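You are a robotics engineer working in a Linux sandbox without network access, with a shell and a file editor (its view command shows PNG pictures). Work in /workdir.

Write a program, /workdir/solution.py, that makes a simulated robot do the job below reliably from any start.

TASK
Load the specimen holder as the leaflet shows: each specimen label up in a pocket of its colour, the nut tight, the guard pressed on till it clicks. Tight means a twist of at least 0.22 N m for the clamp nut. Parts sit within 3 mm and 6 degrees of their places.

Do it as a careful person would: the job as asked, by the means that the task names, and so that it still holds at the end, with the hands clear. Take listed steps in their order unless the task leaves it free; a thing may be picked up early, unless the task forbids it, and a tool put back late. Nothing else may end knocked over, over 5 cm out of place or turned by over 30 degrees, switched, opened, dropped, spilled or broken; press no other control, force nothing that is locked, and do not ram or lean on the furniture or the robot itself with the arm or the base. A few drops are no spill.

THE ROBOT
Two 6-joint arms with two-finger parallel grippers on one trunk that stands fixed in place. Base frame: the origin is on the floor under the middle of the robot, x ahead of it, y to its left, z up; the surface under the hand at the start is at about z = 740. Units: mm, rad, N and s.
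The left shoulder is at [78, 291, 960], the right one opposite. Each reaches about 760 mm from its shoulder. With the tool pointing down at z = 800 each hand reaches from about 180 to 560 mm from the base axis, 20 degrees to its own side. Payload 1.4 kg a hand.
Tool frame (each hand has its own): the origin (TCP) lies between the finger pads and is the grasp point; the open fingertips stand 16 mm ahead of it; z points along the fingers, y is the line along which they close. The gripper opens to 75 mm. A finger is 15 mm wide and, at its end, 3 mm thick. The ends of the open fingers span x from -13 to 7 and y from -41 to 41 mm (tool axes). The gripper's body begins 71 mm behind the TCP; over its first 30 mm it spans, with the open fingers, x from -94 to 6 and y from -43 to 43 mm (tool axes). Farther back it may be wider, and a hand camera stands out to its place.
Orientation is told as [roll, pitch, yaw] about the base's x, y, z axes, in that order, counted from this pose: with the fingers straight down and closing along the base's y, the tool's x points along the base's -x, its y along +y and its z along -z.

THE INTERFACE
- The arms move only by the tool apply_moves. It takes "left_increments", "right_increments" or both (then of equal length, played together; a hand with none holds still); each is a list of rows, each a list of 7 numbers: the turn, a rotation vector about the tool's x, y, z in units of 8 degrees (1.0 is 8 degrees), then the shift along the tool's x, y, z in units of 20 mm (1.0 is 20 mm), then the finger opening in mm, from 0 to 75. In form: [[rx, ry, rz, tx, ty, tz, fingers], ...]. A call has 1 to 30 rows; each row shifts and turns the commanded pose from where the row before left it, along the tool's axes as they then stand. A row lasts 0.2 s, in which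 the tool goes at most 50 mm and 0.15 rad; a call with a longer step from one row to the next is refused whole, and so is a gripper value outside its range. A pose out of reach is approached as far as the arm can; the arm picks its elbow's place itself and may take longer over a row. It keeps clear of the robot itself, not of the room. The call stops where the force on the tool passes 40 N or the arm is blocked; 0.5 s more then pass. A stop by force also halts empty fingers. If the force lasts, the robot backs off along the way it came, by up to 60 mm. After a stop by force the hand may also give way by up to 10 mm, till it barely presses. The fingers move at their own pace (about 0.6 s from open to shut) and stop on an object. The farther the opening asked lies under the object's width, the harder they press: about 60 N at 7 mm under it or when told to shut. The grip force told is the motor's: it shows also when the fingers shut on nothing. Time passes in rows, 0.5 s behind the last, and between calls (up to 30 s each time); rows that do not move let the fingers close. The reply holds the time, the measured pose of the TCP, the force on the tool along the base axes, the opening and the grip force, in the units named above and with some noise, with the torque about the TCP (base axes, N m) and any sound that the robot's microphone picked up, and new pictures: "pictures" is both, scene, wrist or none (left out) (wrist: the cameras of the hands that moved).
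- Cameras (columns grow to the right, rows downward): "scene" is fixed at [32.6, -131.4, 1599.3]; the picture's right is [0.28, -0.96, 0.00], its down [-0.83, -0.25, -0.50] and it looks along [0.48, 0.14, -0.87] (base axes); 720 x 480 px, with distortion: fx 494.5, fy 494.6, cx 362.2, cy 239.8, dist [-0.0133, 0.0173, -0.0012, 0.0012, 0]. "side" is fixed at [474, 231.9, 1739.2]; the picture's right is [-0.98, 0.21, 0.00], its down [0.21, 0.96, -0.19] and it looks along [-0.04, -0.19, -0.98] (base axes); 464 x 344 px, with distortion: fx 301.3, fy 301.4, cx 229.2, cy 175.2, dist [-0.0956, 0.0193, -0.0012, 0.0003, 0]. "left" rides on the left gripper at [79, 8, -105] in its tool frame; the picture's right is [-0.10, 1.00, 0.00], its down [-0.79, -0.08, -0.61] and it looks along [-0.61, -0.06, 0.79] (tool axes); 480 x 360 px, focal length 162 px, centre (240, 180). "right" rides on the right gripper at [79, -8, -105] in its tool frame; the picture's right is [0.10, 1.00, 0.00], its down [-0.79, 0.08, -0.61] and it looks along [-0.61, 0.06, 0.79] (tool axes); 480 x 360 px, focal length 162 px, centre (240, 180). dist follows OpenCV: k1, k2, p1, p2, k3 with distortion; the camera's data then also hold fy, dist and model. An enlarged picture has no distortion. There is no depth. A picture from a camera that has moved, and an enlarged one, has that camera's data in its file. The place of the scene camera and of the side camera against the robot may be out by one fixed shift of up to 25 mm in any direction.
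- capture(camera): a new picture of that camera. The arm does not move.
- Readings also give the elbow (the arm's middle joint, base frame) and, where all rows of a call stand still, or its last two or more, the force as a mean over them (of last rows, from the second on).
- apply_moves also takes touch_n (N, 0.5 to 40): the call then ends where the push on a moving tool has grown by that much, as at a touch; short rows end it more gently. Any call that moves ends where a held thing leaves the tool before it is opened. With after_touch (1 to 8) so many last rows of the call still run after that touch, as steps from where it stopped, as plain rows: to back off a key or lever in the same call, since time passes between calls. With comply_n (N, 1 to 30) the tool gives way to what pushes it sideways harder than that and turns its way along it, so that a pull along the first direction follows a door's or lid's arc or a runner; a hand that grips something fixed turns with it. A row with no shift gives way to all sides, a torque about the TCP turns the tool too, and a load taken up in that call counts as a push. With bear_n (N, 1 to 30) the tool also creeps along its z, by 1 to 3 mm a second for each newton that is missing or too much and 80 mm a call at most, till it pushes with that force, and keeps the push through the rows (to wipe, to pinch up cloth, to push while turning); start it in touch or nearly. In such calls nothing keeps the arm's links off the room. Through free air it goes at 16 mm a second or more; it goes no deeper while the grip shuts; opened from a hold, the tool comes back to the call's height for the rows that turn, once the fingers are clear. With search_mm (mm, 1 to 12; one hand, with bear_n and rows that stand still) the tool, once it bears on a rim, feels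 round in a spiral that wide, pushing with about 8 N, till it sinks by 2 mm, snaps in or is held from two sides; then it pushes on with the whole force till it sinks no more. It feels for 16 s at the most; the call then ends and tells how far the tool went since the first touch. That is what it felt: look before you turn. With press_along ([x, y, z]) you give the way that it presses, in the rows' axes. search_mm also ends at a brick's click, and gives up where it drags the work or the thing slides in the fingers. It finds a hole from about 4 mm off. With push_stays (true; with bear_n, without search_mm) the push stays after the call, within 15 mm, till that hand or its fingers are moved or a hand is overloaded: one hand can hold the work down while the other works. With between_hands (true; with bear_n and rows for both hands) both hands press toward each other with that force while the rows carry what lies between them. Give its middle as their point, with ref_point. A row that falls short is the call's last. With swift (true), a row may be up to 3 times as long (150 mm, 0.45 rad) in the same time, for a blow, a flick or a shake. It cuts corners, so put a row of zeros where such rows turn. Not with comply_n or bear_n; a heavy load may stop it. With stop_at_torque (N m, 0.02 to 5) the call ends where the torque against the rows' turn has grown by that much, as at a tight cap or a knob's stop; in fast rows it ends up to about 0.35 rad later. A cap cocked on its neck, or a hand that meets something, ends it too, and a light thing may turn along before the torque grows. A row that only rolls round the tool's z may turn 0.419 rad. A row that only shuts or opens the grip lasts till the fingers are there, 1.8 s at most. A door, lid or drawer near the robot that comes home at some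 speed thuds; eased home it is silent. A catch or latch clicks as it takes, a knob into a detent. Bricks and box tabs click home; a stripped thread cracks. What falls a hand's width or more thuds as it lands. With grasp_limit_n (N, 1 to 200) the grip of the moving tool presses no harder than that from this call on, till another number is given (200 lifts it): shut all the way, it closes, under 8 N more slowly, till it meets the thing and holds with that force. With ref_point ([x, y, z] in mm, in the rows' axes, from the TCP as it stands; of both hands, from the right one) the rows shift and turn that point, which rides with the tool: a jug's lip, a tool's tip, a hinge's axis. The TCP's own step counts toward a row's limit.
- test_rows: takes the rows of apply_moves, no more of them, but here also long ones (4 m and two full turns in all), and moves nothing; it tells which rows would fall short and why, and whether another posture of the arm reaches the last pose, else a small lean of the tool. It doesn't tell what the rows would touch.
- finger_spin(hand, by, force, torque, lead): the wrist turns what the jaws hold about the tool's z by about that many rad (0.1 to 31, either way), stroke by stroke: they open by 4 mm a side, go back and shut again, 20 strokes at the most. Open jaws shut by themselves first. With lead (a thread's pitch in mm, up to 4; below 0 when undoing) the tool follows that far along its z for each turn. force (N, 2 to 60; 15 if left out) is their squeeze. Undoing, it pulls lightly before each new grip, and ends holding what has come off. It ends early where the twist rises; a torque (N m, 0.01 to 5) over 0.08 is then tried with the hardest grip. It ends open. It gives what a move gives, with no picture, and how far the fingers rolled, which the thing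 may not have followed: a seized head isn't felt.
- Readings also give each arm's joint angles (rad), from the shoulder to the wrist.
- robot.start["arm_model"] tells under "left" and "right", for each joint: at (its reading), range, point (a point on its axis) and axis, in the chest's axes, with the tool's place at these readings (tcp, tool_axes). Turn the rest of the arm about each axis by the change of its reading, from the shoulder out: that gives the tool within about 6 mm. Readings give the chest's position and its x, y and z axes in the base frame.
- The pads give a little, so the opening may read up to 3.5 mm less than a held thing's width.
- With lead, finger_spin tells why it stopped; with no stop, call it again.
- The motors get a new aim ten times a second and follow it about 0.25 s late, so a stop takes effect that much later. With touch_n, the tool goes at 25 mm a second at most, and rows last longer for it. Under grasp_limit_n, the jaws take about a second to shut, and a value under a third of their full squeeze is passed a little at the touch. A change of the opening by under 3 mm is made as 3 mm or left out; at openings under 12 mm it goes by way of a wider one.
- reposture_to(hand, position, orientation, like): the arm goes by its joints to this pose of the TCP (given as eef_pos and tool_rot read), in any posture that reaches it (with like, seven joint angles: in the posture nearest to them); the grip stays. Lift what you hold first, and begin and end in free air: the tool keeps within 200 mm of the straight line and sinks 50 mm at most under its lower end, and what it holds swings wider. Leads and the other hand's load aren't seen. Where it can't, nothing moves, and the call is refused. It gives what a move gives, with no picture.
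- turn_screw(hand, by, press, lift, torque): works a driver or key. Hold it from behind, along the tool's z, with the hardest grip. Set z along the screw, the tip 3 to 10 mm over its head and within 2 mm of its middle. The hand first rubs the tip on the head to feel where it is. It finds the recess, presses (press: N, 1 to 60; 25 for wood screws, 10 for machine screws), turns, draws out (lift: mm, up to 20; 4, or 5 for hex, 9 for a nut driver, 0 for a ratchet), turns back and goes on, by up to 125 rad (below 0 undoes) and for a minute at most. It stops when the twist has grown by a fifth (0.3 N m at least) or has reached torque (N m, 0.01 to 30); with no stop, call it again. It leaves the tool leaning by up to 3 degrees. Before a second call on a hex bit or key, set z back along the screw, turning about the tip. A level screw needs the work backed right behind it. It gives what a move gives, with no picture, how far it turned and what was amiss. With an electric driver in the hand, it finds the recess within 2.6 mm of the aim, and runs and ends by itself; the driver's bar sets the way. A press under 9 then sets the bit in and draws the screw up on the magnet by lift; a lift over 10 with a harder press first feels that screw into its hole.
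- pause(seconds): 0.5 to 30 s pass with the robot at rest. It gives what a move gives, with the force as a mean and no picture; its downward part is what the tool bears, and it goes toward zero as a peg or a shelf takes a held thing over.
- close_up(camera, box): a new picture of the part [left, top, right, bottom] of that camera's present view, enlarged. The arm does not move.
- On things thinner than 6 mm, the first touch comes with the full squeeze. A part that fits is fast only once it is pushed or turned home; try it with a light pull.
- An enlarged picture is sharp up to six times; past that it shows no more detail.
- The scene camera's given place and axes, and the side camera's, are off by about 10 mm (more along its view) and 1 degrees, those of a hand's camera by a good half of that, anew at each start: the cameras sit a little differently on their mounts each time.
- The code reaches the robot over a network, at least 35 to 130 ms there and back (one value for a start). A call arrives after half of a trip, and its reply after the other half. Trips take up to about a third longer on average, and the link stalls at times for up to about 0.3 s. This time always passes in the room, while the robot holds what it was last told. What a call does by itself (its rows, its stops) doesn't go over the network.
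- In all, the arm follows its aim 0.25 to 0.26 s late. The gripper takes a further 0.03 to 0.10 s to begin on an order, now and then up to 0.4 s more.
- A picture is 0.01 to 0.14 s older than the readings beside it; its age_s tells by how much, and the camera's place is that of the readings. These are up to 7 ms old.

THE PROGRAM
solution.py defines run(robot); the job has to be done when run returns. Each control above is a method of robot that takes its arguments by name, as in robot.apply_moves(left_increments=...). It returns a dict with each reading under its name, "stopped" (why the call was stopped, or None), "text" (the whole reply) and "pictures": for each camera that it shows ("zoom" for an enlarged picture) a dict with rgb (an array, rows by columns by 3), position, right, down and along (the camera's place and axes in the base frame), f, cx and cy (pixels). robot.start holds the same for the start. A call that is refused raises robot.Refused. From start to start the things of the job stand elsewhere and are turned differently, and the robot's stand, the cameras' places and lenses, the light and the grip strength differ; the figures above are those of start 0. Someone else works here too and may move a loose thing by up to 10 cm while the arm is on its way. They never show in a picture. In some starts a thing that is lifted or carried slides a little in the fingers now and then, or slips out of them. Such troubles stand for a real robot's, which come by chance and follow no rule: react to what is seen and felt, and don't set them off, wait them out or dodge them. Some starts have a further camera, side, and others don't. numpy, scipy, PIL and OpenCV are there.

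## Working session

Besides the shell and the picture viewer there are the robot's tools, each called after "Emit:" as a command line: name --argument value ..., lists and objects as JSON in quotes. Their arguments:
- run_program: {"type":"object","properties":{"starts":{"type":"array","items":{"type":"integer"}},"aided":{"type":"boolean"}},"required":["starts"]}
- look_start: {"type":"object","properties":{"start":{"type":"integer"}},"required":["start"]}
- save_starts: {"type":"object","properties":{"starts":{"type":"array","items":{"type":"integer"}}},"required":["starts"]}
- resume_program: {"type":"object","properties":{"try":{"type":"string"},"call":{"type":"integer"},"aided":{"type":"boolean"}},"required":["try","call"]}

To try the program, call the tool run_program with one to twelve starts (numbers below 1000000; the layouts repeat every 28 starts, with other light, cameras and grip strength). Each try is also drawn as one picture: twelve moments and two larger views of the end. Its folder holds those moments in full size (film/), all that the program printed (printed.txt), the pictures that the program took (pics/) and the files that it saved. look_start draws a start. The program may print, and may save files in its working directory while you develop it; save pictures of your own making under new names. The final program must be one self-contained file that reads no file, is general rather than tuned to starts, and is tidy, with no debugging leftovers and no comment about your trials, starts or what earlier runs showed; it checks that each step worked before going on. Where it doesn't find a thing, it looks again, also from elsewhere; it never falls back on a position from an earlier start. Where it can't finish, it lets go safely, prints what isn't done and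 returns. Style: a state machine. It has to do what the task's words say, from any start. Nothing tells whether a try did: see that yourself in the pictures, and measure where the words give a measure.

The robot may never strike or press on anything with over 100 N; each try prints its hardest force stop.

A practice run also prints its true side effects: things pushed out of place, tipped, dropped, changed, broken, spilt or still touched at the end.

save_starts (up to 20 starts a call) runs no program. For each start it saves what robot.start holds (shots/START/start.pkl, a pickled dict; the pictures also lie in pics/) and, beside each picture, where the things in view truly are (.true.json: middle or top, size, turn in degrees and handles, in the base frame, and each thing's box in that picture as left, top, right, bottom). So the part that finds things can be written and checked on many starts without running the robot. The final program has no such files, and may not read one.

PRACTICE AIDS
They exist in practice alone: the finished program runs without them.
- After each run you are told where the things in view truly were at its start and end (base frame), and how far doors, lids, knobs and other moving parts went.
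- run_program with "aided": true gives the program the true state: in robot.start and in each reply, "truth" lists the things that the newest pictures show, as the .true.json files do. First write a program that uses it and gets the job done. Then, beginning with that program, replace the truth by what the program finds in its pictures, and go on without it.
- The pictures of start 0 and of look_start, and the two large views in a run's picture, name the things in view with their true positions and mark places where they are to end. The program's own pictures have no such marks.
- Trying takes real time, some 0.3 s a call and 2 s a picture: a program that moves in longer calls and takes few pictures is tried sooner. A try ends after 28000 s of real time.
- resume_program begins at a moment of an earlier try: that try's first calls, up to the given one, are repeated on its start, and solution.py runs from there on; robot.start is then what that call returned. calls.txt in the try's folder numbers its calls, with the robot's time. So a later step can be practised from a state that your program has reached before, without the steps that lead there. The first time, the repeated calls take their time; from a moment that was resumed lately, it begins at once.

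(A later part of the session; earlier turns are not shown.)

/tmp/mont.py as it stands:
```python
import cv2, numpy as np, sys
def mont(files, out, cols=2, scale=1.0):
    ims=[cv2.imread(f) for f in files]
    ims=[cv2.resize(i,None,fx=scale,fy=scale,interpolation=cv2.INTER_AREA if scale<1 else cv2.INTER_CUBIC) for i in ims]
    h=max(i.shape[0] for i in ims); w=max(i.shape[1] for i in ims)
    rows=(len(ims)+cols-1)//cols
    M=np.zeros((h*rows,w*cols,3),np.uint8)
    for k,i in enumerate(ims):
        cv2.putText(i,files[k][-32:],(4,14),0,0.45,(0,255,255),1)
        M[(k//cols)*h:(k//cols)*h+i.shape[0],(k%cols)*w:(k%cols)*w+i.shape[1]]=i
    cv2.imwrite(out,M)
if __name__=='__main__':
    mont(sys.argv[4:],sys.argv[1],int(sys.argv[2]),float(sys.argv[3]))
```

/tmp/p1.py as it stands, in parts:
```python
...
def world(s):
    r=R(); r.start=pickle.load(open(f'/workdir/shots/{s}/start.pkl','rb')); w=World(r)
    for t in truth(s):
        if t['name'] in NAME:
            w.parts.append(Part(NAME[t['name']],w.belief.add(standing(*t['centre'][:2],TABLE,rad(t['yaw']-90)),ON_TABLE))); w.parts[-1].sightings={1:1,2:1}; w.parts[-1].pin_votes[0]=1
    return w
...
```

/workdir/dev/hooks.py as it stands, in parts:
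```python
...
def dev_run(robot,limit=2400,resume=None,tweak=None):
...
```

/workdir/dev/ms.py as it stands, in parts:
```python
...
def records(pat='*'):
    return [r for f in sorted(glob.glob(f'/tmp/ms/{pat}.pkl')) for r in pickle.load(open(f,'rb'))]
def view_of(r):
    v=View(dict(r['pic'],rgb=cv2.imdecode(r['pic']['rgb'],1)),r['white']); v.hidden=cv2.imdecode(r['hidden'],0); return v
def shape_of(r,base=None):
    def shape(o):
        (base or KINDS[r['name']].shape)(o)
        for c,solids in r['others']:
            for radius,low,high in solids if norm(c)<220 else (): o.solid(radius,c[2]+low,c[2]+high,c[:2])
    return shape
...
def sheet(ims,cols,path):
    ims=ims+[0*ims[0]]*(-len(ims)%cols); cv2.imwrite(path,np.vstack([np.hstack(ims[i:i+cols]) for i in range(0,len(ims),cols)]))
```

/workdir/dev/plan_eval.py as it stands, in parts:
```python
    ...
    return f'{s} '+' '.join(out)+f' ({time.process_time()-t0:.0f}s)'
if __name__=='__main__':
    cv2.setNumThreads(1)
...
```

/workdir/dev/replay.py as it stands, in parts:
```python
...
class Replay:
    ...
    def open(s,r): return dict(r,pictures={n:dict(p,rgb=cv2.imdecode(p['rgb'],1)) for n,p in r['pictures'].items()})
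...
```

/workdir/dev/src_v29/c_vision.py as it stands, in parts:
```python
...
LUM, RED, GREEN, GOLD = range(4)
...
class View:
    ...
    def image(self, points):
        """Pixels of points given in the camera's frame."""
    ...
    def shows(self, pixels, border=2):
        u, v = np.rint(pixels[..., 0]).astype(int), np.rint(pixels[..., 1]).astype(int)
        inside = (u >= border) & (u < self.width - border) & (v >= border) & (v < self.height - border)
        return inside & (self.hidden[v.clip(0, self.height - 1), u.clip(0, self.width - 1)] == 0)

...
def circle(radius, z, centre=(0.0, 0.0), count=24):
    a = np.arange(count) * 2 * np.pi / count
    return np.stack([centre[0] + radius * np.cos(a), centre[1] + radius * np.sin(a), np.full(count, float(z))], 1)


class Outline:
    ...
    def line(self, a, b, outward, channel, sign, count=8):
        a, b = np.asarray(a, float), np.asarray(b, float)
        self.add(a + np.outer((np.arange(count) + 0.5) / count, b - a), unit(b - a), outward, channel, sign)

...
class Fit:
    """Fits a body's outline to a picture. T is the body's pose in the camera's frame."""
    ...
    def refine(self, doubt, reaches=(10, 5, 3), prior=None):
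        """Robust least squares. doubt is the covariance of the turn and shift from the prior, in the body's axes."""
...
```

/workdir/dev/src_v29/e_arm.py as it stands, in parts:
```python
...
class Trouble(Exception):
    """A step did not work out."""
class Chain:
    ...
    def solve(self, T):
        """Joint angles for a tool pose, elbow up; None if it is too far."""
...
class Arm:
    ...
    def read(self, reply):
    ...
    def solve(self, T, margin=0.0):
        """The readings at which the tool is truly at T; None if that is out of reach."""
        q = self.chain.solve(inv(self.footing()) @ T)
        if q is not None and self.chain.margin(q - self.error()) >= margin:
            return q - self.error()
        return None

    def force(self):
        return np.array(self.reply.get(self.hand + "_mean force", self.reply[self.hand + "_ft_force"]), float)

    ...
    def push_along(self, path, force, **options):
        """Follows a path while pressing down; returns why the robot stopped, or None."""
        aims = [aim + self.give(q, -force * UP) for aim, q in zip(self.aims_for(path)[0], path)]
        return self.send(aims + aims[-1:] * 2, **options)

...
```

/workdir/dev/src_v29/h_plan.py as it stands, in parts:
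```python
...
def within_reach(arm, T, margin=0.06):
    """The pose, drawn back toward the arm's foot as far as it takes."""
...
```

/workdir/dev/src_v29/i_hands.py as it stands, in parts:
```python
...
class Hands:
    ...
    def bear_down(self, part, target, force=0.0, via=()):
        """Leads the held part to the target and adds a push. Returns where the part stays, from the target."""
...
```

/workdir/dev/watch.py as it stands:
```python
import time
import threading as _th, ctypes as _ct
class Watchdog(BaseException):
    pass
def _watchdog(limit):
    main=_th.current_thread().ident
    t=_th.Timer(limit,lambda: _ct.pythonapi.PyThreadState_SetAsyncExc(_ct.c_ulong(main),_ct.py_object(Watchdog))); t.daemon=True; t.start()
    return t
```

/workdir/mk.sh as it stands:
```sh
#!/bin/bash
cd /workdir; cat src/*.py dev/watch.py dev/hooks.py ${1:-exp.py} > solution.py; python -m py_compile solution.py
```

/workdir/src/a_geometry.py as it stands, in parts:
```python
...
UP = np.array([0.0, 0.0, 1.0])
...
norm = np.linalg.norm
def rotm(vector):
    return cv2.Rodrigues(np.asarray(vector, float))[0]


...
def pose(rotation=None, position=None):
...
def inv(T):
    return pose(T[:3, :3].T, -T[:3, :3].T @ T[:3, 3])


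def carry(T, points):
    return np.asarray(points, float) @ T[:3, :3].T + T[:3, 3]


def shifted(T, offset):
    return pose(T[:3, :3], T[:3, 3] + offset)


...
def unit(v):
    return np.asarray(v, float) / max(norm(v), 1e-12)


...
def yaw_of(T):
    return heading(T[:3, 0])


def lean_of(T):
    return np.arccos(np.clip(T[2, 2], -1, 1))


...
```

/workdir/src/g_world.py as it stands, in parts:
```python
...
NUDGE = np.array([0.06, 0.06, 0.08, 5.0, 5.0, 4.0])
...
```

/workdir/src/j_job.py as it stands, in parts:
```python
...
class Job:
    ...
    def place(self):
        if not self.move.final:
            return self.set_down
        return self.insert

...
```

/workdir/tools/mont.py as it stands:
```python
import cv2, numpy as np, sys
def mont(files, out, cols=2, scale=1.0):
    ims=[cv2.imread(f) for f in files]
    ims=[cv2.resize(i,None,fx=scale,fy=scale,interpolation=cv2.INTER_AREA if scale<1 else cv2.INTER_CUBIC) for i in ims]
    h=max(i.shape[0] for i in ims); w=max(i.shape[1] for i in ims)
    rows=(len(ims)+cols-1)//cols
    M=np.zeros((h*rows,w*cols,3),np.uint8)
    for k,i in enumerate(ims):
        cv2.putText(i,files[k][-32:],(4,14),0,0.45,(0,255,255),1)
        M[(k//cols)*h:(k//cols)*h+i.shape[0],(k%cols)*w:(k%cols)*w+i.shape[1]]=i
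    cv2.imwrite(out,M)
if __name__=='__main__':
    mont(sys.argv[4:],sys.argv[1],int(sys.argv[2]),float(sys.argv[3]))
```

```bash
cd /workdir; cat > exp.py <<'E'
def _feel(self, part, mouth, play):
    arm=part.parent
    def rep(tag):
        D=inv(mouth)@part.pose(); print(f"  [{self.world.robot.n}] {tag} off {part.pose()[:3,3]-mouth[:3,3]} yaw {np.degrees(yaw_of(D)):.1f} lean {np.degrees(lean_of(D)):.1f} F {arm.force()}")
        return (part.pose()-mouth)[2,3]
    self.bear_down(part, shifted(mouth,-1*UP), 4.0)
    if rep('touch')<-3.5: return
    s=np.arange(0,75,1.3); a=np.sqrt(4*np.pi*s/1.7); r=1.7*a/(2*np.pi)
    pts=np.stack([r*np.cos(a),r*np.sin(a),0*a-1],1)
    for piece in np.array_split(pts,8):
        path=[arm.solve(within_reach(arm,shifted(mouth,p)@inv(part.place.value),0.0),-1.0) for p in piece]
        arm.push_along(path,4.0)
        if rep(f'rub {piece[-1][:2]}')<-4.5: return
    raise Trouble('does not go in')
Hands.feel_in=_feel
def _stop(job):
    old=Job.choose
    def choose(self):
        if self.seats[0].part or self.troubles>1: return None
        return old(self)
    choose.__name__='choose'; Job.choose=choose
def run(robot):
    import glob
    t=robot.start['t']
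    for run_,ck in (('030_start4',23),('030_start3',65),('030_start0',40)):
        line_=[l for l in open(f'/workdir/runs/{run_}/calls.txt') if l.startswith(f'{ck} ')][0]
        if abs(float(line_.split()[1])-t)<0.6: return dev_run(robot,resume=f'/workdir/runs/{run_}/ck{ck:04d}.pkl',tweak=_stop)
    print('no match',t)
E
./mk.sh
```

```text
(no output)
```

Emit:
resume_program --try "030_start3" --call 65

```text
start 3: the program ran to its end; ended at 259 s after 45 calls; force stops 0; side effects: none; picture: runs/031_start3/film.png
truly, at the start (base frame, mm): loading plate middle [607.0, -92.0, 753.0], turned 47.0 degrees; holder disc middle [792.0, 133.0, 774.0], turned -44.0 degrees; black specimen middle [351.0, -278.0, 752.0], turned -8.0 degrees; green specimen middle [444.0, -49.0, 752.0], turned -1.0 degrees; red specimen middle [530.0, -199.0, 752.0], turned -120.0 degrees; black specimen middle [463.0, -175.0, 752.0], turned -171.0 degrees; green specimen middle [263.0, -169.0, 752.0], turned -179.0 degrees; red specimen middle [359.0, -190.0, 752.0], turned 120.0 degrees; pressure plate middle [573.0, 154.0, 749.0], turned 146.0 degrees; clamp nut middle [425.0, 23.0, 747.0], turned 148.0 degrees; thread guard middle [363.0, -48.0, 750.0], turned 6.0 degrees; rectifier middle [346.0, -467.0, 791.0], turned -135.0 degrees; blue plug middle [257.0, -332.0, 747.0], turned 45.0 degrees; black plug middle [241.0, -274.0, 747.0], turned 45.0 degrees; red plug middle [182.0, -186.0, 747.0], turned 45.0 degrees; hull cell middle [187.0, -598.0, 811.0], turned -135.0 degrees
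truly, at the end (base frame, mm): loading plate middle [607.0, -92.0, 753.0], turned 47.0 degrees; holder disc middle [607.0, -91.0, 791.0], turned -133.0 degrees; black specimen middle [351.0, -278.0, 752.0], turned -8.0 degrees; green specimen middle [444.0, -49.0, 752.0], turned -1.0 degrees; red specimen middle [530.0, -199.0, 752.0], turned -120.0 degrees; black specimen middle [463.0, -175.0, 752.0], turned -171.0 degrees; green specimen middle [263.0, -169.0, 752.0], turned -179.0 degrees; red specimen middle [359.0, -190.0, 752.0], turned 120.0 degrees; pressure plate middle [573.0, 154.0, 749.0], turned 146.0 degrees; clamp nut middle [425.0, 23.0, 747.0], turned 148.0 degrees; thread guard middle [363.0, -48.0, 750.0], turned 6.0 degrees; leaflet middle [758.0, -279.0, 873.0], turned -139.0 degrees; black plug middle [241.0, -274.0, 747.0], turned 45.0 degrees; blue plug middle [257.0, -332.0, 747.0], turned 45.0 degrees; rectifier middle [346.0, -467.0, 791.0], turned -135.0 degrees; red plug middle [182.0, -186.0, 747.0], turned 45.0 degrees
Trouble: does not go in
Not done: black, black, green, green, red, red, pressure plate, nut, guard, tightening the nut
calls 110 t 259 cpu 2
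```

Emit:
resume_program --try "030_start4" --call 23

```text
start 4: the program ran to its end; ended at 136 s after 32 calls; force stops 0; side effects: none; picture: runs/032_start4/film.png
truly, at the start (base frame, mm): loading plate middle [573.0, 34.0, 753.0], turned 88.0 degrees; holder disc middle [583.0, 280.0, 774.0], turned -117.0 degrees; black specimen middle [330.0, -224.0, 752.0], turned -33.0 degrees; green specimen middle [611.0, -113.0, 752.0], turned 87.0 degrees; red specimen middle [418.0, -98.0, 752.0], turned 77.0 degrees; black specimen middle [428.0, -272.0, 752.0], turned -21.0 degrees; green specimen middle [486.0, -171.0, 752.0], turned -135.0 degrees; red specimen middle [552.0, -268.0, 752.0], turned -103.0 degrees; pressure plate middle [377.0, 204.0, 749.0], turned 129.0 degrees; clamp nut middle [579.0, -168.0, 747.0], turned 101.0 degrees; thread guard middle [410.0, -36.0, 750.0], turned 111.0 degrees; yellow plug middle [412.0, -473.0, 747.0], turned 90.0 degrees; red plug middle [360.0, -353.0, 747.0], turned 90.0 degrees; black plug middle [464.0, -373.0, 747.0], turned 90.0 degrees; blue plug middle [516.0, -403.0, 747.0], turned 90.0 degrees; hull cell middle [655.0, -640.0, 811.0], turned -90.0 degrees
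truly, at the end (base frame, mm): loading plate middle [573.0, 34.0, 753.0], turned 88.0 degrees; holder disc middle [572.0, 35.0, 791.0], turned 88.0 degrees; black specimen middle [330.0, -224.0, 752.0], turned -33.0 degrees; green specimen middle [611.0, -113.0, 752.0], turned 87.0 degrees; red specimen middle [418.0, -98.0, 752.0], turned 77.0 degrees; black specimen middle [428.0, -272.0, 752.0], turned -21.0 degrees; green specimen middle [486.0, -171.0, 752.0], turned -135.0 degrees; red specimen middle [552.0, -268.0, 752.0], turned -103.0 degrees; pressure plate middle [377.0, 204.0, 749.0], turned 129.0 degrees; clamp nut middle [579.0, -168.0, 747.0], turned 101.0 degrees; thread guard middle [410.0, -36.0, 750.0], turned 111.0 degrees; red plug middle [360.0, -353.0, 747.0], turned 90.0 degrees; leaflet middle [833.0, 167.0, 873.0], turned -90.0 degrees; black plug middle [464.0, -373.0, 747.0], turned 90.0 degrees; yellow plug middle [412.0, -473.0, 747.0], turned 90.0 degrees; blue plug middle [516.0, -403.0, 747.0], turned 90.0 degrees
Trouble: does not go in
Not done: black, black, green, green, red, red, pressure plate, nut, guard, tightening the nut
calls 55 t 136 cpu 2
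```

Emit:
resume_program --try "030_start0" --call 40

```text
start 0: the program ran to its end; ended at 166 s after 36 calls; force stops 0; side effects: none; picture: runs/033_start0/film.png
truly, at the start (base frame, mm): loading plate middle [573.0, -61.0, 753.0], turned -127.0 degrees; holder disc middle [743.0, 151.0, 774.0], turned -124.0 degrees; black specimen middle [368.0, -256.0, 752.0], turned -120.0 degrees; green specimen middle [529.0, -286.0, 752.0], turned 58.0 degrees; red specimen middle [504.0, 122.0, 752.0], turned 43.0 degrees; black specimen middle [342.0, -158.0, 752.0], turned 136.0 degrees; green specimen middle [261.0, -76.0, 752.0], turned 118.0 degrees; red specimen middle [378.0, 16.0, 752.0], turned -1.0 degrees; pressure plate middle [584.0, 265.0, 749.0], turned 107.0 degrees; clamp nut middle [395.0, -131.0, 747.0], turned 135.0 degrees; thread guard middle [431.0, 154.0, 750.0], turned -151.0 degrees; black plug middle [206.0, -238.0, 747.0], turned 45.0 degrees; red plug middle [146.0, -151.0, 747.0], turned 45.0 degrees; blue plug middle [221.0, -296.0, 747.0], turned 45.0 degrees; rectifier middle [311.0, -431.0, 791.0], turned -135.0 degrees
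truly, at the end (base frame, mm): loading plate middle [573.0, -61.0, 753.0], turned -127.0 degrees; holder disc middle [573.0, -61.0, 791.0], turned -127.0 degrees; black specimen middle [368.0, -256.0, 752.0], turned -120.0 degrees; green specimen middle [529.0, -286.0, 752.0], turned 58.0 degrees; red specimen middle [504.0, 122.0, 752.0], turned 43.0 degrees; black specimen middle [342.0, -158.0, 752.0], turned 136.0 degrees; green specimen middle [261.0, -76.0, 752.0], turned 118.0 degrees; red specimen middle [378.0, 16.0, 752.0], turned -1.0 degrees; pressure plate middle [584.0, 265.0, 749.0], turned 107.0 degrees; clamp nut middle [395.0, -131.0, 747.0], turned 135.0 degrees; thread guard middle [431.0, 154.0, 750.0], turned -151.0 degrees; rectifier middle [311.0, -431.0, 791.0], turned -135.0 degrees; blue plug middle [221.0, -296.0, 747.0], turned 45.0 degrees; leaflet middle [802.0, -177.0, 873.0], turned -127.0 degrees; black plug middle [206.0, -238.0, 747.0], turned 45.0 degrees; red plug middle [146.0, -151.0, 747.0], turned 45.0 degrees
Trouble: does not go in
Not done: black, black, green, green, red, red, pressure plate, nut, guard, tightening the nut
calls 76 t 166 cpu 2
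```

```bash
cd /workdir; for d in $(ls -d runs/03[1-3]*); do echo $d; cut -c1-140 $d/log.txt; done
```

```text
runs/031_start3
  [68] plate: sup 0.76 n 68 chi 1 moved [1.6 0.5 0.7]
  [68] disc(held): sup 0.89 n 144 chi 3 moved [-0.9  1.4 -2.4]
  [71] plate: sup 0.89 n 57 chi 7 moved [-1.2  0.3  0.8]
  [71] disc(held): sup 0.90 n 144 chi 0 moved [-0.1  0.1 -0.1]
  [75] settle [-3.  -2.6  0.2] 0.6deg -> [-0.9 -0.9 -2.3] 0.7deg in 4
  [76] pressed (4.0,): off [-2.6  2.1  1.4] lean 0.8 F [ 3.3 -2.7 -4. ]
  [76] touch off [-2.6  2.1  0.4] yaw 0.3 lean 0.8 F [ 3.3 -2.7 -4. ]
  [77] rub [-0.8  2.1] off [-3.   3.  -0.6] yaw 0.0 lean 0.6 F [ 5.6 -4.2 -4.2]
  [78] rub [ 2.8 -1.7] off [1.7 0.1 0. ] yaw 0.0 lean 0.8 F [-2.6  0.9  1.1]
  [79] rub [-1.5  3.6] off [-3.   2.3 -0.2] yaw -0.1 lean 0.1 F [ 9.8 -6.1 -4. ]
  [80] rub [-2.5 -3.8] off [-0.8  0.8 -0.2] yaw -0.0 lean 0.2 F [-7.7  6.   1.9]
  [81] rub [ 4.9 -1.2] off [ 5.2 -2.8  1.9] yaw -0.1 lean 0.2 F [ 8.2 -5.7 -4.3]
  [82] rub [0.5 5.5] off [-1.1  2.4 -0.6] yaw -0.2 lean 0.7 F [ 7.2 -5.3 -3.4]
  [83] rub [-5.9  0.4] off [-3.   3.3 -1.5] yaw -0.2 lean 0.3 F [-3.4  2.9  1.2]
  [84] rub [-1.  -6.3] off [ 0.9 -1.   0.3] yaw 0.3 lean 0.3 F [-8.1  6.1  1.4]
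Trouble: does not go in
== recover [84] t 210
== search [86] t 213
  [89] plate: sup 0.84 n 58 chi 1 moved [-0.4 -0.7  0.7]
  [89] disc(held): sup 0.87 n 144 chi 0 moved [-0. -0. -0.]
  [92] plate: sup 0.72 n 60 chi 3 moved [-0.1 -0.1  0.6]
  [92] disc(held): sup 0.86 n 144 chi 0 moved [-0. -0. -0.]
  [96] settle [0.1 0.7 4.8] 0.2deg -> [ 1.4 -0.8  5.3] 0.4deg in 4
  [97] pressed (4.0,): off [-3.8  2.7 -1.9] lean 0.6 F [-10.1   6.    3.5]
  [97] touch off [-3.8  2.7 -2.9] yaw -0.1 lean 0.6 F [-10.1   6.    3.5]
  [98] rub [-0.8  2.1] off [-3.7  2.9 -1.1] yaw -0.1 lean 0.5 F [ 6.3 -4.6 -4.1]
  [99] rub [ 2.8 -1.7] off [ 1.5 -0.4 -0.2] yaw -0.1 lean 0.6 F [ 1.2 -1.3  1.3]
  [100] rub [-1.5  3.6] off [-2.2  1.6 -0.7] yaw 0.0 lean 0.4 F [11.3 -6.  -3.7]
  [101] rub [-2.5 -3.8] off [ 0.1  0.1 -0.6] yaw 0.1 lean 0.3 F [-10.    7.2   1.1]
  [102] rub [ 4.9 -1.2] off [ 4.7 -2.7 -1.9] yaw 0.1 lean 0.1 F [ 9.2 -6.5 -5.7]
  [103] rub [0.5 5.5] off [-0.4  0.6 -8.2] yaw -0.3 lean 0.8 F [10.4 -8.6 -6.9]
  [104] pressed (4.0,): off [-0.8  0.4 -0.6] lean 0.1 F [-4.3  0.9  1.6]
  [110] plate: sup 0.98 n 53 chi 1 moved [ 1.1 -0.7  0.6]
  [110] disc: sup 0.97 n 173 chi 0 moved [0.1 0.1 0.3]
  seated disc [ 0.1 -0.   0.2] 0.1
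Not done: black, black, green, green, red, red, pressure plate, nut, guard, tightening the nut
runs/032_start4
  [26] plate: sup 0.80 n 44 chi 2 moved [3.5 0.4 1.6]
  [26] disc(held): sup 0.98 n 221 chi 0 moved [-0.   0.1 -0. ]
  [28] plate: sup 0.96 n 51 chi 7 moved [-0.3 -0.8  1.1]
  [28] disc(held): sup 0.98 n 221 chi 1 moved [ 0.1 -0.1 -0. ]
  [30] settle [ 0.8  1.2 -1.5] 0.2deg -> [-0.5 -0.  -2.1] 0.5deg in 2
  [31] pressed (4.0,): off [-1.   1.6 -0.8] lean 0.4 F [-3.8  2.4 -0.4]
  [31] touch off [-1.   1.6 -1.8] yaw 0.1 lean 0.4 F [-3.8  2.4 -0.4]
  [32] rub [-0.8  2.1] off [-1.6  2.  -0.3] yaw -0.1 lean 0.3 F [12.4 -4.8 -1.5]
  [33] rub [ 2.8 -1.7] off [ 2.1  0.4 -1.3] yaw -0.0 lean 0.4 F [-5.   2.  -0.6]
  [34] rub [-1.5  3.6] off [-2.6  0.9 -0.2] yaw -0.1 lean 0.2 F [12.2 -4.4 -1.2]
  [35] rub [-2.5 -3.8] off [-3.4  3.  -1.3] yaw 0.3 lean 0.7 F [-11.9   5.5  -1.7]
  [36] rub [ 4.9 -1.2] off [ 3.2  0.1 -1. ] yaw 0.3 lean 0.6 F [-11.1   4.   -1. ]
  [37] rub [0.5 5.5] off [0.9 2.  0.3] yaw -0.1 lean 0.5 F [12.2 -5.4 -1.6]
  [38] rub [-5.9  0.4] off [-1.2  4.8  2.7] yaw 0.4 lean 0.8 F [-5.1  2.9 -6.1]
  [39] rub [-1.  -6.3] off [-0.8 -0.5 -1.3] yaw 0.5 lean 0.8 F [-11.8   5.5  -1.3]
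Trouble: does not go in
== recover [39] t 112
== search [41] t 115
  [43] plate: sup 0.97 n 39 chi 1 moved [ 1.2 -1.1  1.9]
  [43] disc(held): sup 0.96 n 222 chi 5 moved [ 0.1 -0.1  0. ]
  [45] plate: sup 1.00 n 43 chi 2 moved [-0.5  0.4 -1.3]
  [45] disc(held): sup 0.98 n 222 chi 2 moved [ 0. -0. -0.]
  [46] settle [ 2.2 -2.   2.3] 0.8deg -> [ 0.4 -0.5 -2.7] 0.9deg in 1
  [47] pressed (4.0,): off [-0.7 -0.  -1.2] lean 0.3 F [-2.5  0.4  1.8]
  [47] touch off [-0.7 -0.  -2.2] yaw 0.6 lean 0.3 F [-2.5  0.4  1.8]
  [48] rub [-0.8  2.1] off [-1.8  0.7 -7. ] yaw -0.6 lean 0.2 F [10.1 -5.1 -4.3]
  [49] pressed (4.0,): off [ 0.2 -0.1 -1.5] lean 0.0 F [ 0.7 -1.2  2.1]
  [55] plate: sup 0.98 n 98 chi 7 moved [ 2.7 -1.  -0.8]
  [55] disc: sup 0.97 n 271 chi 1 moved [ 0.2 -0.  -0.1]
  seated disc [ 0.2 -0.  -0.1] 0.2
Not done: black, black, green, green, red, red, pressure plate, nut, guard, tightening the nut
runs/033_start0
  [42] plate: sup 0.91 n 65 chi 2 moved [1.4 1.6 0.9]
  [42] disc(held): sup 0.93 n 213 chi 0 moved [ 0.1 -0.2 -0.5]
  [44] plate: sup 0.96 n 70 chi 13 moved [-0.5 -1.8  1.4]
  [44] disc(held): sup 0.86 n 213 chi 0 moved [ 0.1 -0.1  0. ]
  [47] stopped: stopped in row 7 (left hand): the arm was blocked; the commanded pose is now the measured 
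  [49] settle [-2.8 -1.4 -2.5] 0.3deg -> [ 2.9 -1.8  2.1] 1.2deg in 5
  [50] pressed (4.0,): off [ 1.3 -1.6  1.2] lean 0.2 F [-9.4  5.5 -0.4]
  [50] touch off [ 1.3 -1.6  0.2] yaw 0.2 lean 0.2 F [-9.4  5.5 -0.4]
  [51] rub [-0.8  2.1] off [ 0.4 -1.7  1.2] yaw -0.2 lean 0.7 F [10.8 -7.3 -1.1]
  [52] rub [ 2.8 -1.7] off [ 3.2 -2.8  0.7] yaw -0.1 lean 0.2 F [-11.5   7.   -0.2]
  [53] rub [-1.5  3.6] off [ 0.8 -1.5  1.5] yaw 0.0 lean 1.0 F [10.9 -7.5 -1.8]
  [54] rub [-2.5 -3.8] off [ 0.4 -1.6  0.7] yaw 0.3 lean 0.4 F [-10.9   8.1   0.2]
  [55] rub [ 4.9 -1.2] off [ 5.6 -3.7  3.4] yaw -0.1 lean 0.7 F [ 6.5 -4.8 -1.8]
  [56] rub [0.5 5.5] off [1.7 0.7 1.8] yaw -0.2 lean 0.9 F [11.2 -8.1 -1.5]
  [57] rub [-5.9  0.4] off [-2.2  1.8 -0.4] yaw 0.3 lean 0.6 F [-8.1  6.2 -0.6]
  [58] rub [-1.  -6.3] off [ 3.4 -3.5  0.9] yaw 0.5 lean 0.4 F [-11.2   7.9  -0.2]
Trouble: does not go in
== recover [58] t 139
== search [60] t 142
  [62] plate: sup 0.93 n 70 chi 2 moved [ 1.  -1.4  2.8]
  [62] disc(held): sup 0.93 n 211 chi 3 moved [-0.1  0.   0. ]
  [64] plate: sup 1.00 n 65 chi 2 moved [-0.7 -0.  -0.9]
  [64] disc(held): sup 0.88 n 212 chi 1 moved [ 0. -0.  0.]
  [68] settle [-0.5 -0.6  2.9] 0.3deg -> [-0.2  0.2 -2.2] 0.5deg in 4
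  [69] pressed (4.0,): off [-1.7  0.8 -7.9] lean 0.5 F [-4.9  2.9  0.4]
  [69] touch off [-1.7  0.8 -8.9] yaw -0.2 lean 0.5 F [-4.9  2.9  0.4]
  [70] pressed (4.0,): off [ 0.1 -0.1 -1.4] lean 0.0 F [-4.5  2.   4.5]
  [76] plate: sup 1.00 n 94 chi 2 moved [-0.6 -0.4 -1.4]
  [76] disc: sup 0.99 n 267 chi 0 moved [ 0.1 -0.2  0.4]
  seated disc [-0.1 -0.2  0.3] 0.1
Not done: black, black, green, green, red, red, pressure plate, nut, guard, tightening the nut
```

```bash
cd /workdir; python tools/mont.py /tmp/m.png 3 0.68 runs/030_start4/o026.jpg runs/030_start3/o068.jpg runs/030_start0/o042.jpg runs/030_start4/o028.jpg runs/030_start3/o071.jpg runs/030_start0/o044.jpg && echo ok
```

```text
ok
```

View /tmp/m.png

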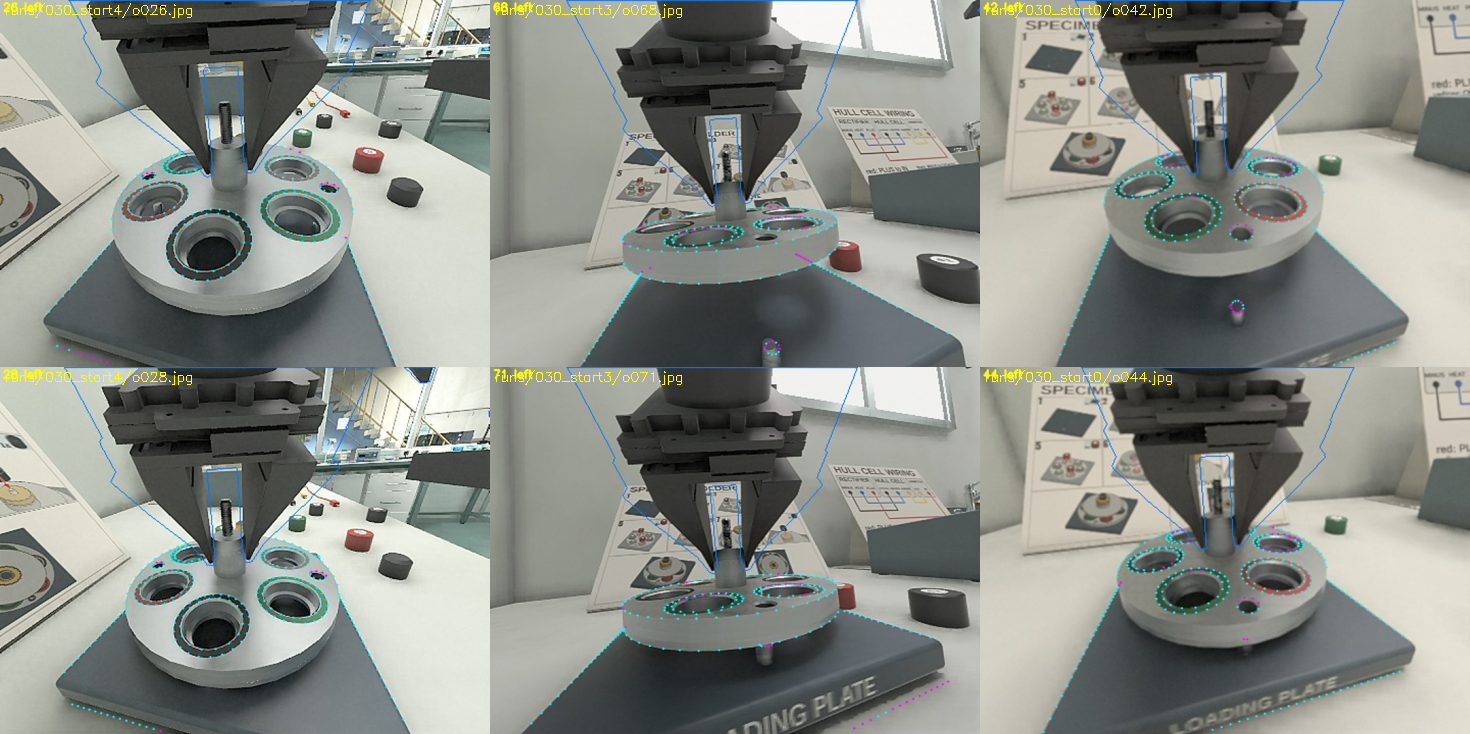

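```bash
cd /workdir; cat dev/ms.py; cat dev/dump.py; (timeout 500 python dev/dump.py 030_start4 030_start3 > /tmp/d1.log 2>&1 & timeout 500 python dev/dump.py 030_start0 030_start17 > /tmp/d2.log 2>&1; wait); tail -2 /tmp/d1.log /tmp/d2.log; ls /tmp/ms
```

```text
# helpers for the dumped measures
exec(open('/workdir/dev/off.py').read())
import glob
def records(pat='*'):
    return [r for f in sorted(glob.glob(f'/tmp/ms/{pat}.pkl')) for r in pickle.load(open(f,'rb'))]
def view_of(r):
    v=View(dict(r['pic'],rgb=cv2.imdecode(r['pic']['rgb'],1)),r['white']); v.hidden=cv2.imdecode(r['hidden'],0); return v
def shape_of(r,base=None):
    def shape(o):
        (base or KINDS[r['name']].shape)(o)
        for c,solids in r['others']:
            for radius,low,high in solids if norm(c)<220 else (): o.solid(radius,c[2]+low,c[2]+high,c[:2])
    return shape
def elevation(r):
    e=inv(r['T'])[:3,3]; return np.degrees(np.arctan2(e[2]-KINDS[r['name']].solids[0][2],norm(e[:2])))
def first_fit(r,v,base=None):
    T=r['T']; wide=1.5*r['doubt']+np.diag(0.1*NUDGE)**2; spread=v.f[0]/norm(T[:3,3])*np.sqrt(np.linalg.eigvalsh(wide[3:,3:])[-1])
    return Fit(v,shape_of(r,base),T).slide(2.5*spread+2).refine(wide,(min(0.5*spread,10)+3,4,3),T)
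def crop(r,v,f=None,size=200,label=''):
    k=KINDS[r['name']]; c=v.image(carry(r['T'],k.solids[0][2]/2*UP)); h=v.f[0]/r['T'][2,3]*k.radius*1.6; s=size/(2*h)
    M=np.array([[-s,0,size/2+s*c[0]],[0,-s,size/2+s*c[1]]]); im=cv2.warpAffine((255*(v.rgb[:,:,::-1]/255.)**0.7).astype(np.uint8),M,(size,size),flags=cv2.INTER_CUBIC)
    if f is not None and f.count>=10:
        for p,ok in zip(v.image(carry(f.T,f.rows[:,:3]))@M[:,:2].T+M[:,2],f.found): cv2.circle(im,tuple(np.rint(p*8).astype(int)),7,(255,255,0) if ok else (255,0,255),-1,cv2.LINE_AA,3)
    cv2.putText(im,label,(2,11),0,0.4,(0,255,255),1); return im
def sheet(ims,cols,path):
    ims=ims+[0*ims[0]]*(-len(ims)%cols); cv2.imwrite(path,np.vstack([np.hstack(ims[i:i+cols]) for i in range(0,len(ims),cols)]))
# python dev/dump.py RUN... : stores each measure() of the runs in /tmp/ms/RUN.pkl
import sys,io,os,contextlib,pickle
sys.path.insert(0,'/workdir/dev'); from replay import Replay
import numpy as np, cv2
from multiprocessing import Pool
def one(run):
    cv2.setNumThreads(1); out=[]
    g={}; f=f'/workdir/runs/{run}/solution.py'; exec(compile(open(f).read(),f,'exec'),g); g['_D']['save']=False
    V,W=g['View'],g['World']; oi,om=V.__init__,W.measure; inv,carry=g['inv'],g['carry']
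    def init(s,picture,white=None): oi(s,picture,white); s.pic=dict(picture,rgb=cv2.imencode('.png',picture['rgb'])[1]); s.w0=white
    def measure(s,view,part,*a,**k):
        T,doubt=s.belief.doubt(lambda: inv(view.camera.pose())@part.pose(),view.camera.unknowns+part.unknowns); back=inv(part.pose())
        rec=dict(run=run,n=s.robot.n,pic=view.pic,white=view.w0,hidden=cv2.imencode('.png',view.hidden)[1],name=part.name,T=T,doubt=doubt,held=part.held,table=part.parent is None,
                 others=[(carry(back,o.pose()[:3,3]),o.kind.solids) for o in s.known() if o is not part],place=part.place.value.copy(),cam=view.T.copy(),pin=part.pin_yaw)
        rec['ok']=ok=om(s,view,part,*a,**k); rec['after']=inv(view.camera.pose())@part.pose(); out.append(rec); return ok
    V.__init__,W.measure=init,measure
    os.makedirs('/tmp/rp'+run,exist_ok=True); os.chdir('/tmp/rp'+run)
    with contextlib.redirect_stdout(io.StringIO()): g['run'](Replay(run))
    pickle.dump(out,open(f'/tmp/ms/{run}.pkl','wb')); return run,len(out)
os.makedirs('/tmp/ms',exist_ok=True)
print(Pool(2).map(one,sys.argv[1:],1))
027_start0.pkl
027_start3.pkl
027_start6.pkl
029_start16.pkl
029_start17.pkl
029_start18.pkl
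029_start4.pkl
030_start0.pkl
030_start17.pkl
030_start3.pkl
030_start4.pkltail: option used in invalid context -- 2
```

```bash
cd /workdir; cat > /tmp/p1.py <<'E'
exec(open('/workdir/dev/ms.py').read())
rs=[r for r in records('030*') if r['name']=='plate' and (r['run'],r['n']) in (('030_start4',28),('030_start3',71),('030_start0',44),('030_start4',65))]
ims=[]
for r in rs:
    v=view_of(r); im=(255*(v.rgb[:,:,::-1]/255.)**0.6).astype(np.uint8); k=4
    T=r['after']; eye=inv(T)[:3,3]
    cs=[np.array([x,y,8.]) for x in (-85,85) for y in (-85,85)]
    cs=[c for c in cs if v.shows(v.image(carry(T,c))[None])[0]]; c=min(cs,key=lambda c:norm(c-eye))
    p=v.image(carry(T,c)); M=np.array([[-k,0,330+k*p[0]],[0,-k,200+k*p[1]]])
    im=cv2.warpAffine(im,M,(660,440),flags=cv2.INTER_CUBIC)
    for z,col in ((0,(0,0,255)),(4,(0,255,0)),(16,(255,255,0))):
        for j in range(4):
            R=rotm([0,0,j*np.pi/2]); P=carry(T,np.array([R@[85,y,z] for y in np.arange(-85,85.1,5)])); P=P[P[:,2]>10]
            for q in v.image(P)@M[:,:2].T+M[:,2]:
                if np.abs(q).max()<3000: cv2.circle(im,tuple(np.rint(q*8).astype(int)),10,col,-1,cv2.LINE_AA,3)
    ims.append(im)
sheet(ims,2,'/tmp/m.png')
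E
python /tmp/p1.py
```

```text
(no output)
```

View /tmp/m.png

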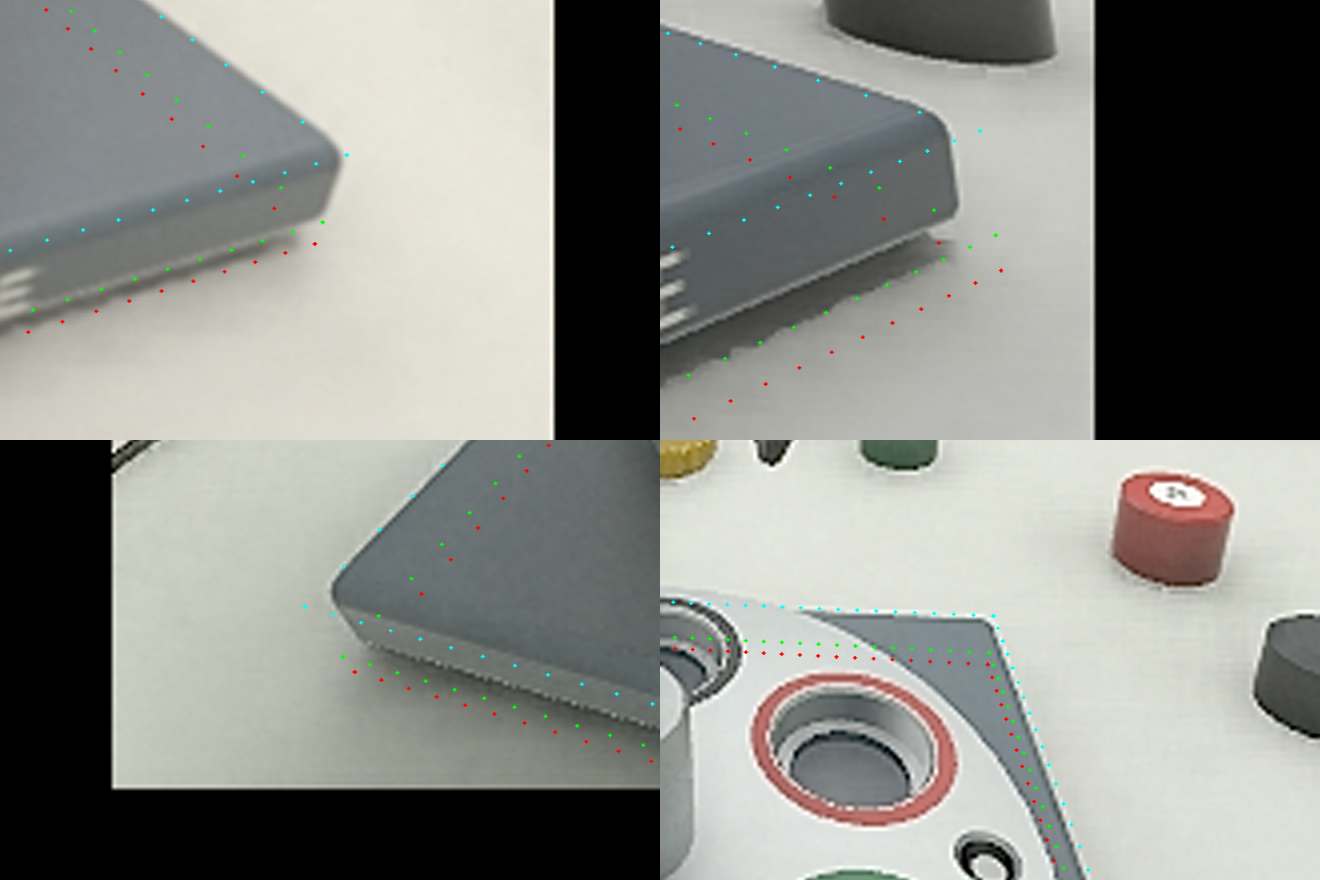

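```bash
cd /workdir; sed -n 1,94p src/c_vision.py; cat dev/off.py
```

```text
# ----------------------------------------------------------------------------
# Pictures, and fitting an outline to them
# ----------------------------------------------------------------------------

LUM, RED, GREEN, GOLD = range(4)
CHANNELS = np.array([[0.33, 0.34, 0.33], [1, -0.6, -0.4], [-1.2, 1.2, 0], [0.5, 0.5, -1]], np.float32)


class View:
    """A picture with its lens, and T, the best estimate of the camera's pose."""

    def __init__(self, picture, white=None):
        self.rgb = np.asarray(picture["rgb"], np.float32)
        self.height, self.width = self.rgb.shape[:2]
        self.f = np.array([picture["f"], picture.get("fy", picture["f"])])
        self.centre = np.array([picture["cx"], picture["cy"]]) - 0.5
        self.dist = np.array(picture["dist"], float) if picture.get("dist") is not None else np.zeros(5)
        self.told = from_axes([picture["right"], picture["down"], picture["along"]], picture["position"])
        self.T = self.told.copy()
        self.white = self.table_colour() if white is None else white
        self.hidden = np.zeros((self.height, self.width), np.uint8)
        self.maps = (self.rgb / self.white) @ CHANNELS.T
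        self.smooth = cv2.GaussianBlur(self.maps, (0, 0), 0.9)
        self.gx = cv2.Sobel(self.smooth, cv2.CV_32F, 1, 0) / 8
        self.gy = cv2.Sobel(self.smooth, cv2.CV_32F, 0, 1) / 8

    def table_colour(self):
        pixels = self.rgb[::3, ::3].reshape(-1, 3)
        level = pixels.mean(1)
        bright = (level >= np.percentile(level, 70)) & (level <= np.percentile(level, 95))
        return np.maximum(np.median(pixels[bright], 0), 1.0)

    def image(self, points):
        """Pixels of points given in the camera's frame."""
        xy = points[..., :2] / np.maximum(points[..., 2:], 1.0)
        if self.dist.any():
            k1, k2, p1, p2, k3 = self.dist
            x, y = xy[..., 0], xy[..., 1]
            r2 = np.minimum(x * x + y * y, 1.5)
            k = 1 + r2 * (k1 + r2 * (k2 + r2 * k3))
            xy = np.stack([x * k + 2 * p1 * x * y + p2 * (r2 + 2 * x * x),
                           y * k + p1 * (r2 + 2 * y * y) + 2 * p2 * x * y], -1)
        return xy * self.f + self.centre

    def project(self, points):
        return self.image(carry(inv(self.T), points))

    def bearing(self, pixel):
        """Unit direction of a pixel in the camera's frame."""
        xy = (np.asarray(pixel, float) - self.centre) / self.f
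        for _ in range(8 if self.dist.any() else 0):
            xy = xy + (pixel - self.image(np.append(xy, 1.0))) / self.f
        return unit(np.append(xy, 1.0))

    def at_height(self, pixel, z):
        ray = self.T[:3, :3] @ self.bearing(pixel)
        return self.T[:3, 3] + ray * (z - self.T[2, 3]) / min(ray[2], -0.02)

    def shows(self, pixels, border=2):
        u, v = np.rint(pixels[..., 0]).astype(int), np.rint(pixels[..., 1]).astype(int)
        inside = (u >= border) & (u < self.width - border) & (v >= border) & (v < self.height - border)
        return inside & (self.hidden[v.clip(0, self.height - 1), u.clip(0, self.width - 1)] == 0)

    def cover(self, points, mask, grow=0.0):
        """Paints the convex outline of points (camera frame) into a mask."""
        pixels = self.image(points).clip(-4000, 4000).astype(np.float32)
        hull = np.rint(cv2.convexHull(pixels) * 8).astype(np.int32)
        cv2.fillConvexPoly(mask, hull, 1, shift=3)
        if grow >= 0.5:
            cv2.polylines(mask, [hull], True, 1, int(round(2 * grow)), shift=3)
        return mask


def sample(layers, pixels):
    pixels = np.asarray(pixels, np.float32)
    return cv2.remap(layers, pixels[..., 0], pixels[..., 1], cv2.INTER_LINEAR, borderMode=cv2.BORDER_REPLICATE)


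def circle(radius, z, centre=(0.0, 0.0), count=24):
    a = np.arange(count) * 2 * np.pi / count
    return np.stack([centre[0] + radius * np.cos(a), centre[1] + radius * np.sin(a), np.full(count, float(z))], 1)


class Outline:
    """The edges of a body as seen from the point eye, in the body's frame.

    Each sample is a row: point (3), tangent (3), outward direction (3), the channel that
    shows the edge, and the sign of that channel's step outward (0: either).
    """

    def __init__(self, eye):
        self.eye, self.rows, self.solids = eye, [], []

    def add(self, points, tangent, outward, channel, sign):
import sys, json, glob, pickle, os, time
from scipy.optimize import least_squares
for _f in sorted(glob.glob('/workdir/src/*.py')):
    exec(compile(open(_f).read(), _f, 'exec'))
np.set_printoptions(precision=2, suppress=True, linewidth=200)
def load(png):
    p=json.load(open(png[:-4]+'.json')); p['rgb']=cv2.imread(png)[:,:,::-1].copy(); return p
def truth(s):
    th={}
    for f in glob.glob(f'/workdir/shots/{s}/pics/*.true.json')+glob.glob(f'/workdir/shots/{(s+28) if s<28 else s-28}/pics/*.true.json'):
        for t in json.load(open(f))['things']:
            if not any(n==t['name'] and norm(np.subtract(c,t['centre']))<5 for n,c in th): th[(t['name'],tuple(t['centre']))]=t
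    return list(th.values())
def draw(view,fits,k=2,gamma=0.7):
    im=(255*(view.rgb[:,:,::-1]/255.)**gamma).astype(np.uint8); im=np.ascontiguousarray(im)
    im[view.hidden>0]=(im[view.hidden>0]*0.75+np.array([60,0,0])).astype(np.uint8)
    im=cv2.resize(im,None,fx=k,fy=k,interpolation=cv2.INTER_CUBIC)
    for f in fits:
        if not hasattr(f,'rows'): continue
        uv=view.image(carry(f.T,f.rows[:,:3]))
        for p,ok in zip(uv,f.found):
            cv2.circle(im,tuple(np.rint(((p+0.5)*k-0.5)*8).astype(int)),int(4+3*k),(255,255,0) if ok else (255,0,255),-1,cv2.LINE_AA,3)
    return im
def sheet(ims,out='/tmp/m1.png',cols=3):
    h=max(i.shape[0] for i in ims); w=max(i.shape[1] for i in ims); rows=(len(ims)+cols-1)//cols
    M=np.zeros((h*rows,w*cols,3),np.uint8)
    for k,i in enumerate(ims): M[(k//cols)*h:(k//cols)*h+i.shape[0],(k%cols)*w:(k%cols)*w+i.shape[1]]=i
    cv2.imwrite(out,M)
def free_fit(items, make, p0, names, rounds=4, reach=6):
    """items: list of (view,T); make(p)->shape. fits shared params and poses"""
    p=np.array(p0,float); Ts=[T for _,T in items]
    for rnd in range(rounds):
        data=[]
        for (v,_),T in zip(items,Ts):
            f=Fit(v,make(p),T); o=Outline(inv(T)[:3,3]); make(p)(o); allr=np.vstack(o.rows)
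            rows,px,n=f.lay_out(); idx=np.array([np.argmin(np.abs(allr-r).sum(1)) for r in rows]); sh=v.shows(px)
            pl,st=f.candidates(rows,px,n,max(2,reach/(1+rnd))); b=np.argmax(st/(1+(pl/3)**2),1); pl=pl[np.arange(len(b)),b]; st=st[np.arange(len(b)),b]
            k=sh&(st>0); data.append((idx[k],(px+pl[:,None]*n)[k],n[k],o.eye,len(allr)))
        def res(x):
            out=[]
            for i,((v,_),T,(idx,e,n,eye,L)) in enumerate(zip(items,Ts,data)):
                d=x[len(p)+6*i:][:6]; o=Outline(eye); make(x[:len(p)])(o); allr=np.vstack(o.rows)
                if len(allr)!=L: return np.full(sum(len(q[0])+6 for q in data)+len(p),10.)
                out+= [((v.image(carry(T@pose(rotm(d[:3]),d[3:]),allr[idx,:3]))-e)*n).sum(1), d*[1,1,1,.01,.01,.01]]
            return np.concatenate(out+[(x[:len(p)]-p0)*0.05])
        s=least_squares(res,np.r_[p,np.zeros(6*len(items))],loss='cauchy',f_scale=0.6,x_scale='jac',max_nfev=30); p=s.x[:len(p)]
        Ts=[T@pose(rotm(d[:3]),d[3:]) for T,d in zip(Ts,s.x[len(p):].reshape(-1,6))]
    print(', '.join(f'{n}={x:.2f}' for n,x in zip(names.split(),p)),'med res',np.median(np.abs(s.fun)).round(2))
    return p,Ts
```

```bash
cd /workdir; cat > /tmp/p2.py <<'E'
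exec(open('/workdir/dev/ms.py').read())
def plate2(o):
    for k in range(4):
        R = rotm([0, 0, k * np.pi / 2])
        if (o.eye - 85 * R[:, 0]) @ R[:, 0] < 0:
            o.line(R @ [85, -80, 15.5], R @ [85, 80, 15.5], R[:, 0], LUM, 1, 40)
    corners=np.array([[83.,83],[83,-83],[-83,83],[-83,-83]])
    side=[np.cross(unit(np.append(-o.eye[:2],0)),unit(np.append(c-o.eye[:2],0)))[2] for c in corners]
    for way,c in ((1,corners[np.argmax(side)]),(-1,corners[np.argmin(side)])):
        out=way*np.cross(UP,unit(np.append(c-o.eye[:2],0))); foot=np.append(c,0)+2*out
        o.line(foot+5.5*UP,foot+13.5*UP,out,LUM,1,10)
if __name__=='__main__':
  rs=[r for r in records() if r['name']=='plate']; ims=[]; seen={}
  for r in rs:
    T=r['after']; eye=inv(T)[:3,3]
    if seen.get(r['run'],0)>=2 or r['n']>130: continue
    v=view_of(r)
    best=None
    for k in range(4):
        R=rotm([0,0,k*np.pi/2])
        if (eye-85*R[:,0])@R[:,0]>15:
            P=carry(T,np.array([R@[85,y,4] for y in np.arange(-85,86,5)])); n=(v.shows(v.image(P))&(P[:,2]>10)).sum()
            if n>14 and (best is None or n>best[0]): best=(n,R)
    if best is None: continue
    seen[r['run']]=seen.get(r['run'],0)+1
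    f=Fit(v,shape_of(r,plate2),T).refine(r['doubt']*3+np.diag(0.2*NUDGE)**2,(12,8,4,3),r['T'])
    R=best[1]; y,z=np.meshgrid(np.arange(-95,95,0.3),np.arange(24,-8,-0.3)); P=np.stack([0*y+85,y,z],-1)@R.T
    im=cv2.remap((255*(v.rgb[:,:,::-1]/255.)**0.6).astype(np.uint8),*np.moveaxis(v.image(carry(f.T,P)).astype(np.float32),2,0),cv2.INTER_CUBIC)
    for zz in (0,4,16):
        for x in range(0,im.shape[1],25): cv2.circle(im,(x,int((24-zz)/0.3)),1,(0,0,255),-1)
    for yy in (-85,85): cv2.line(im,(int((yy+95)/0.3),0),(int((yy+95)/0.3),12),(0,0,255))
    cv2.putText(im,f"{r['run']} {r['n']} el {np.degrees(np.arctan2(eye[2]-8,(eye@R[:,0]-85))):.0f} sup {f.support:.2f}",(60,12),0,0.4,(0,255,255),1); ims.append(im)
  sheet(ims[:20],2,'/tmp/m.png')
E
python /tmp/p2.py
```

```text
(no output)
```

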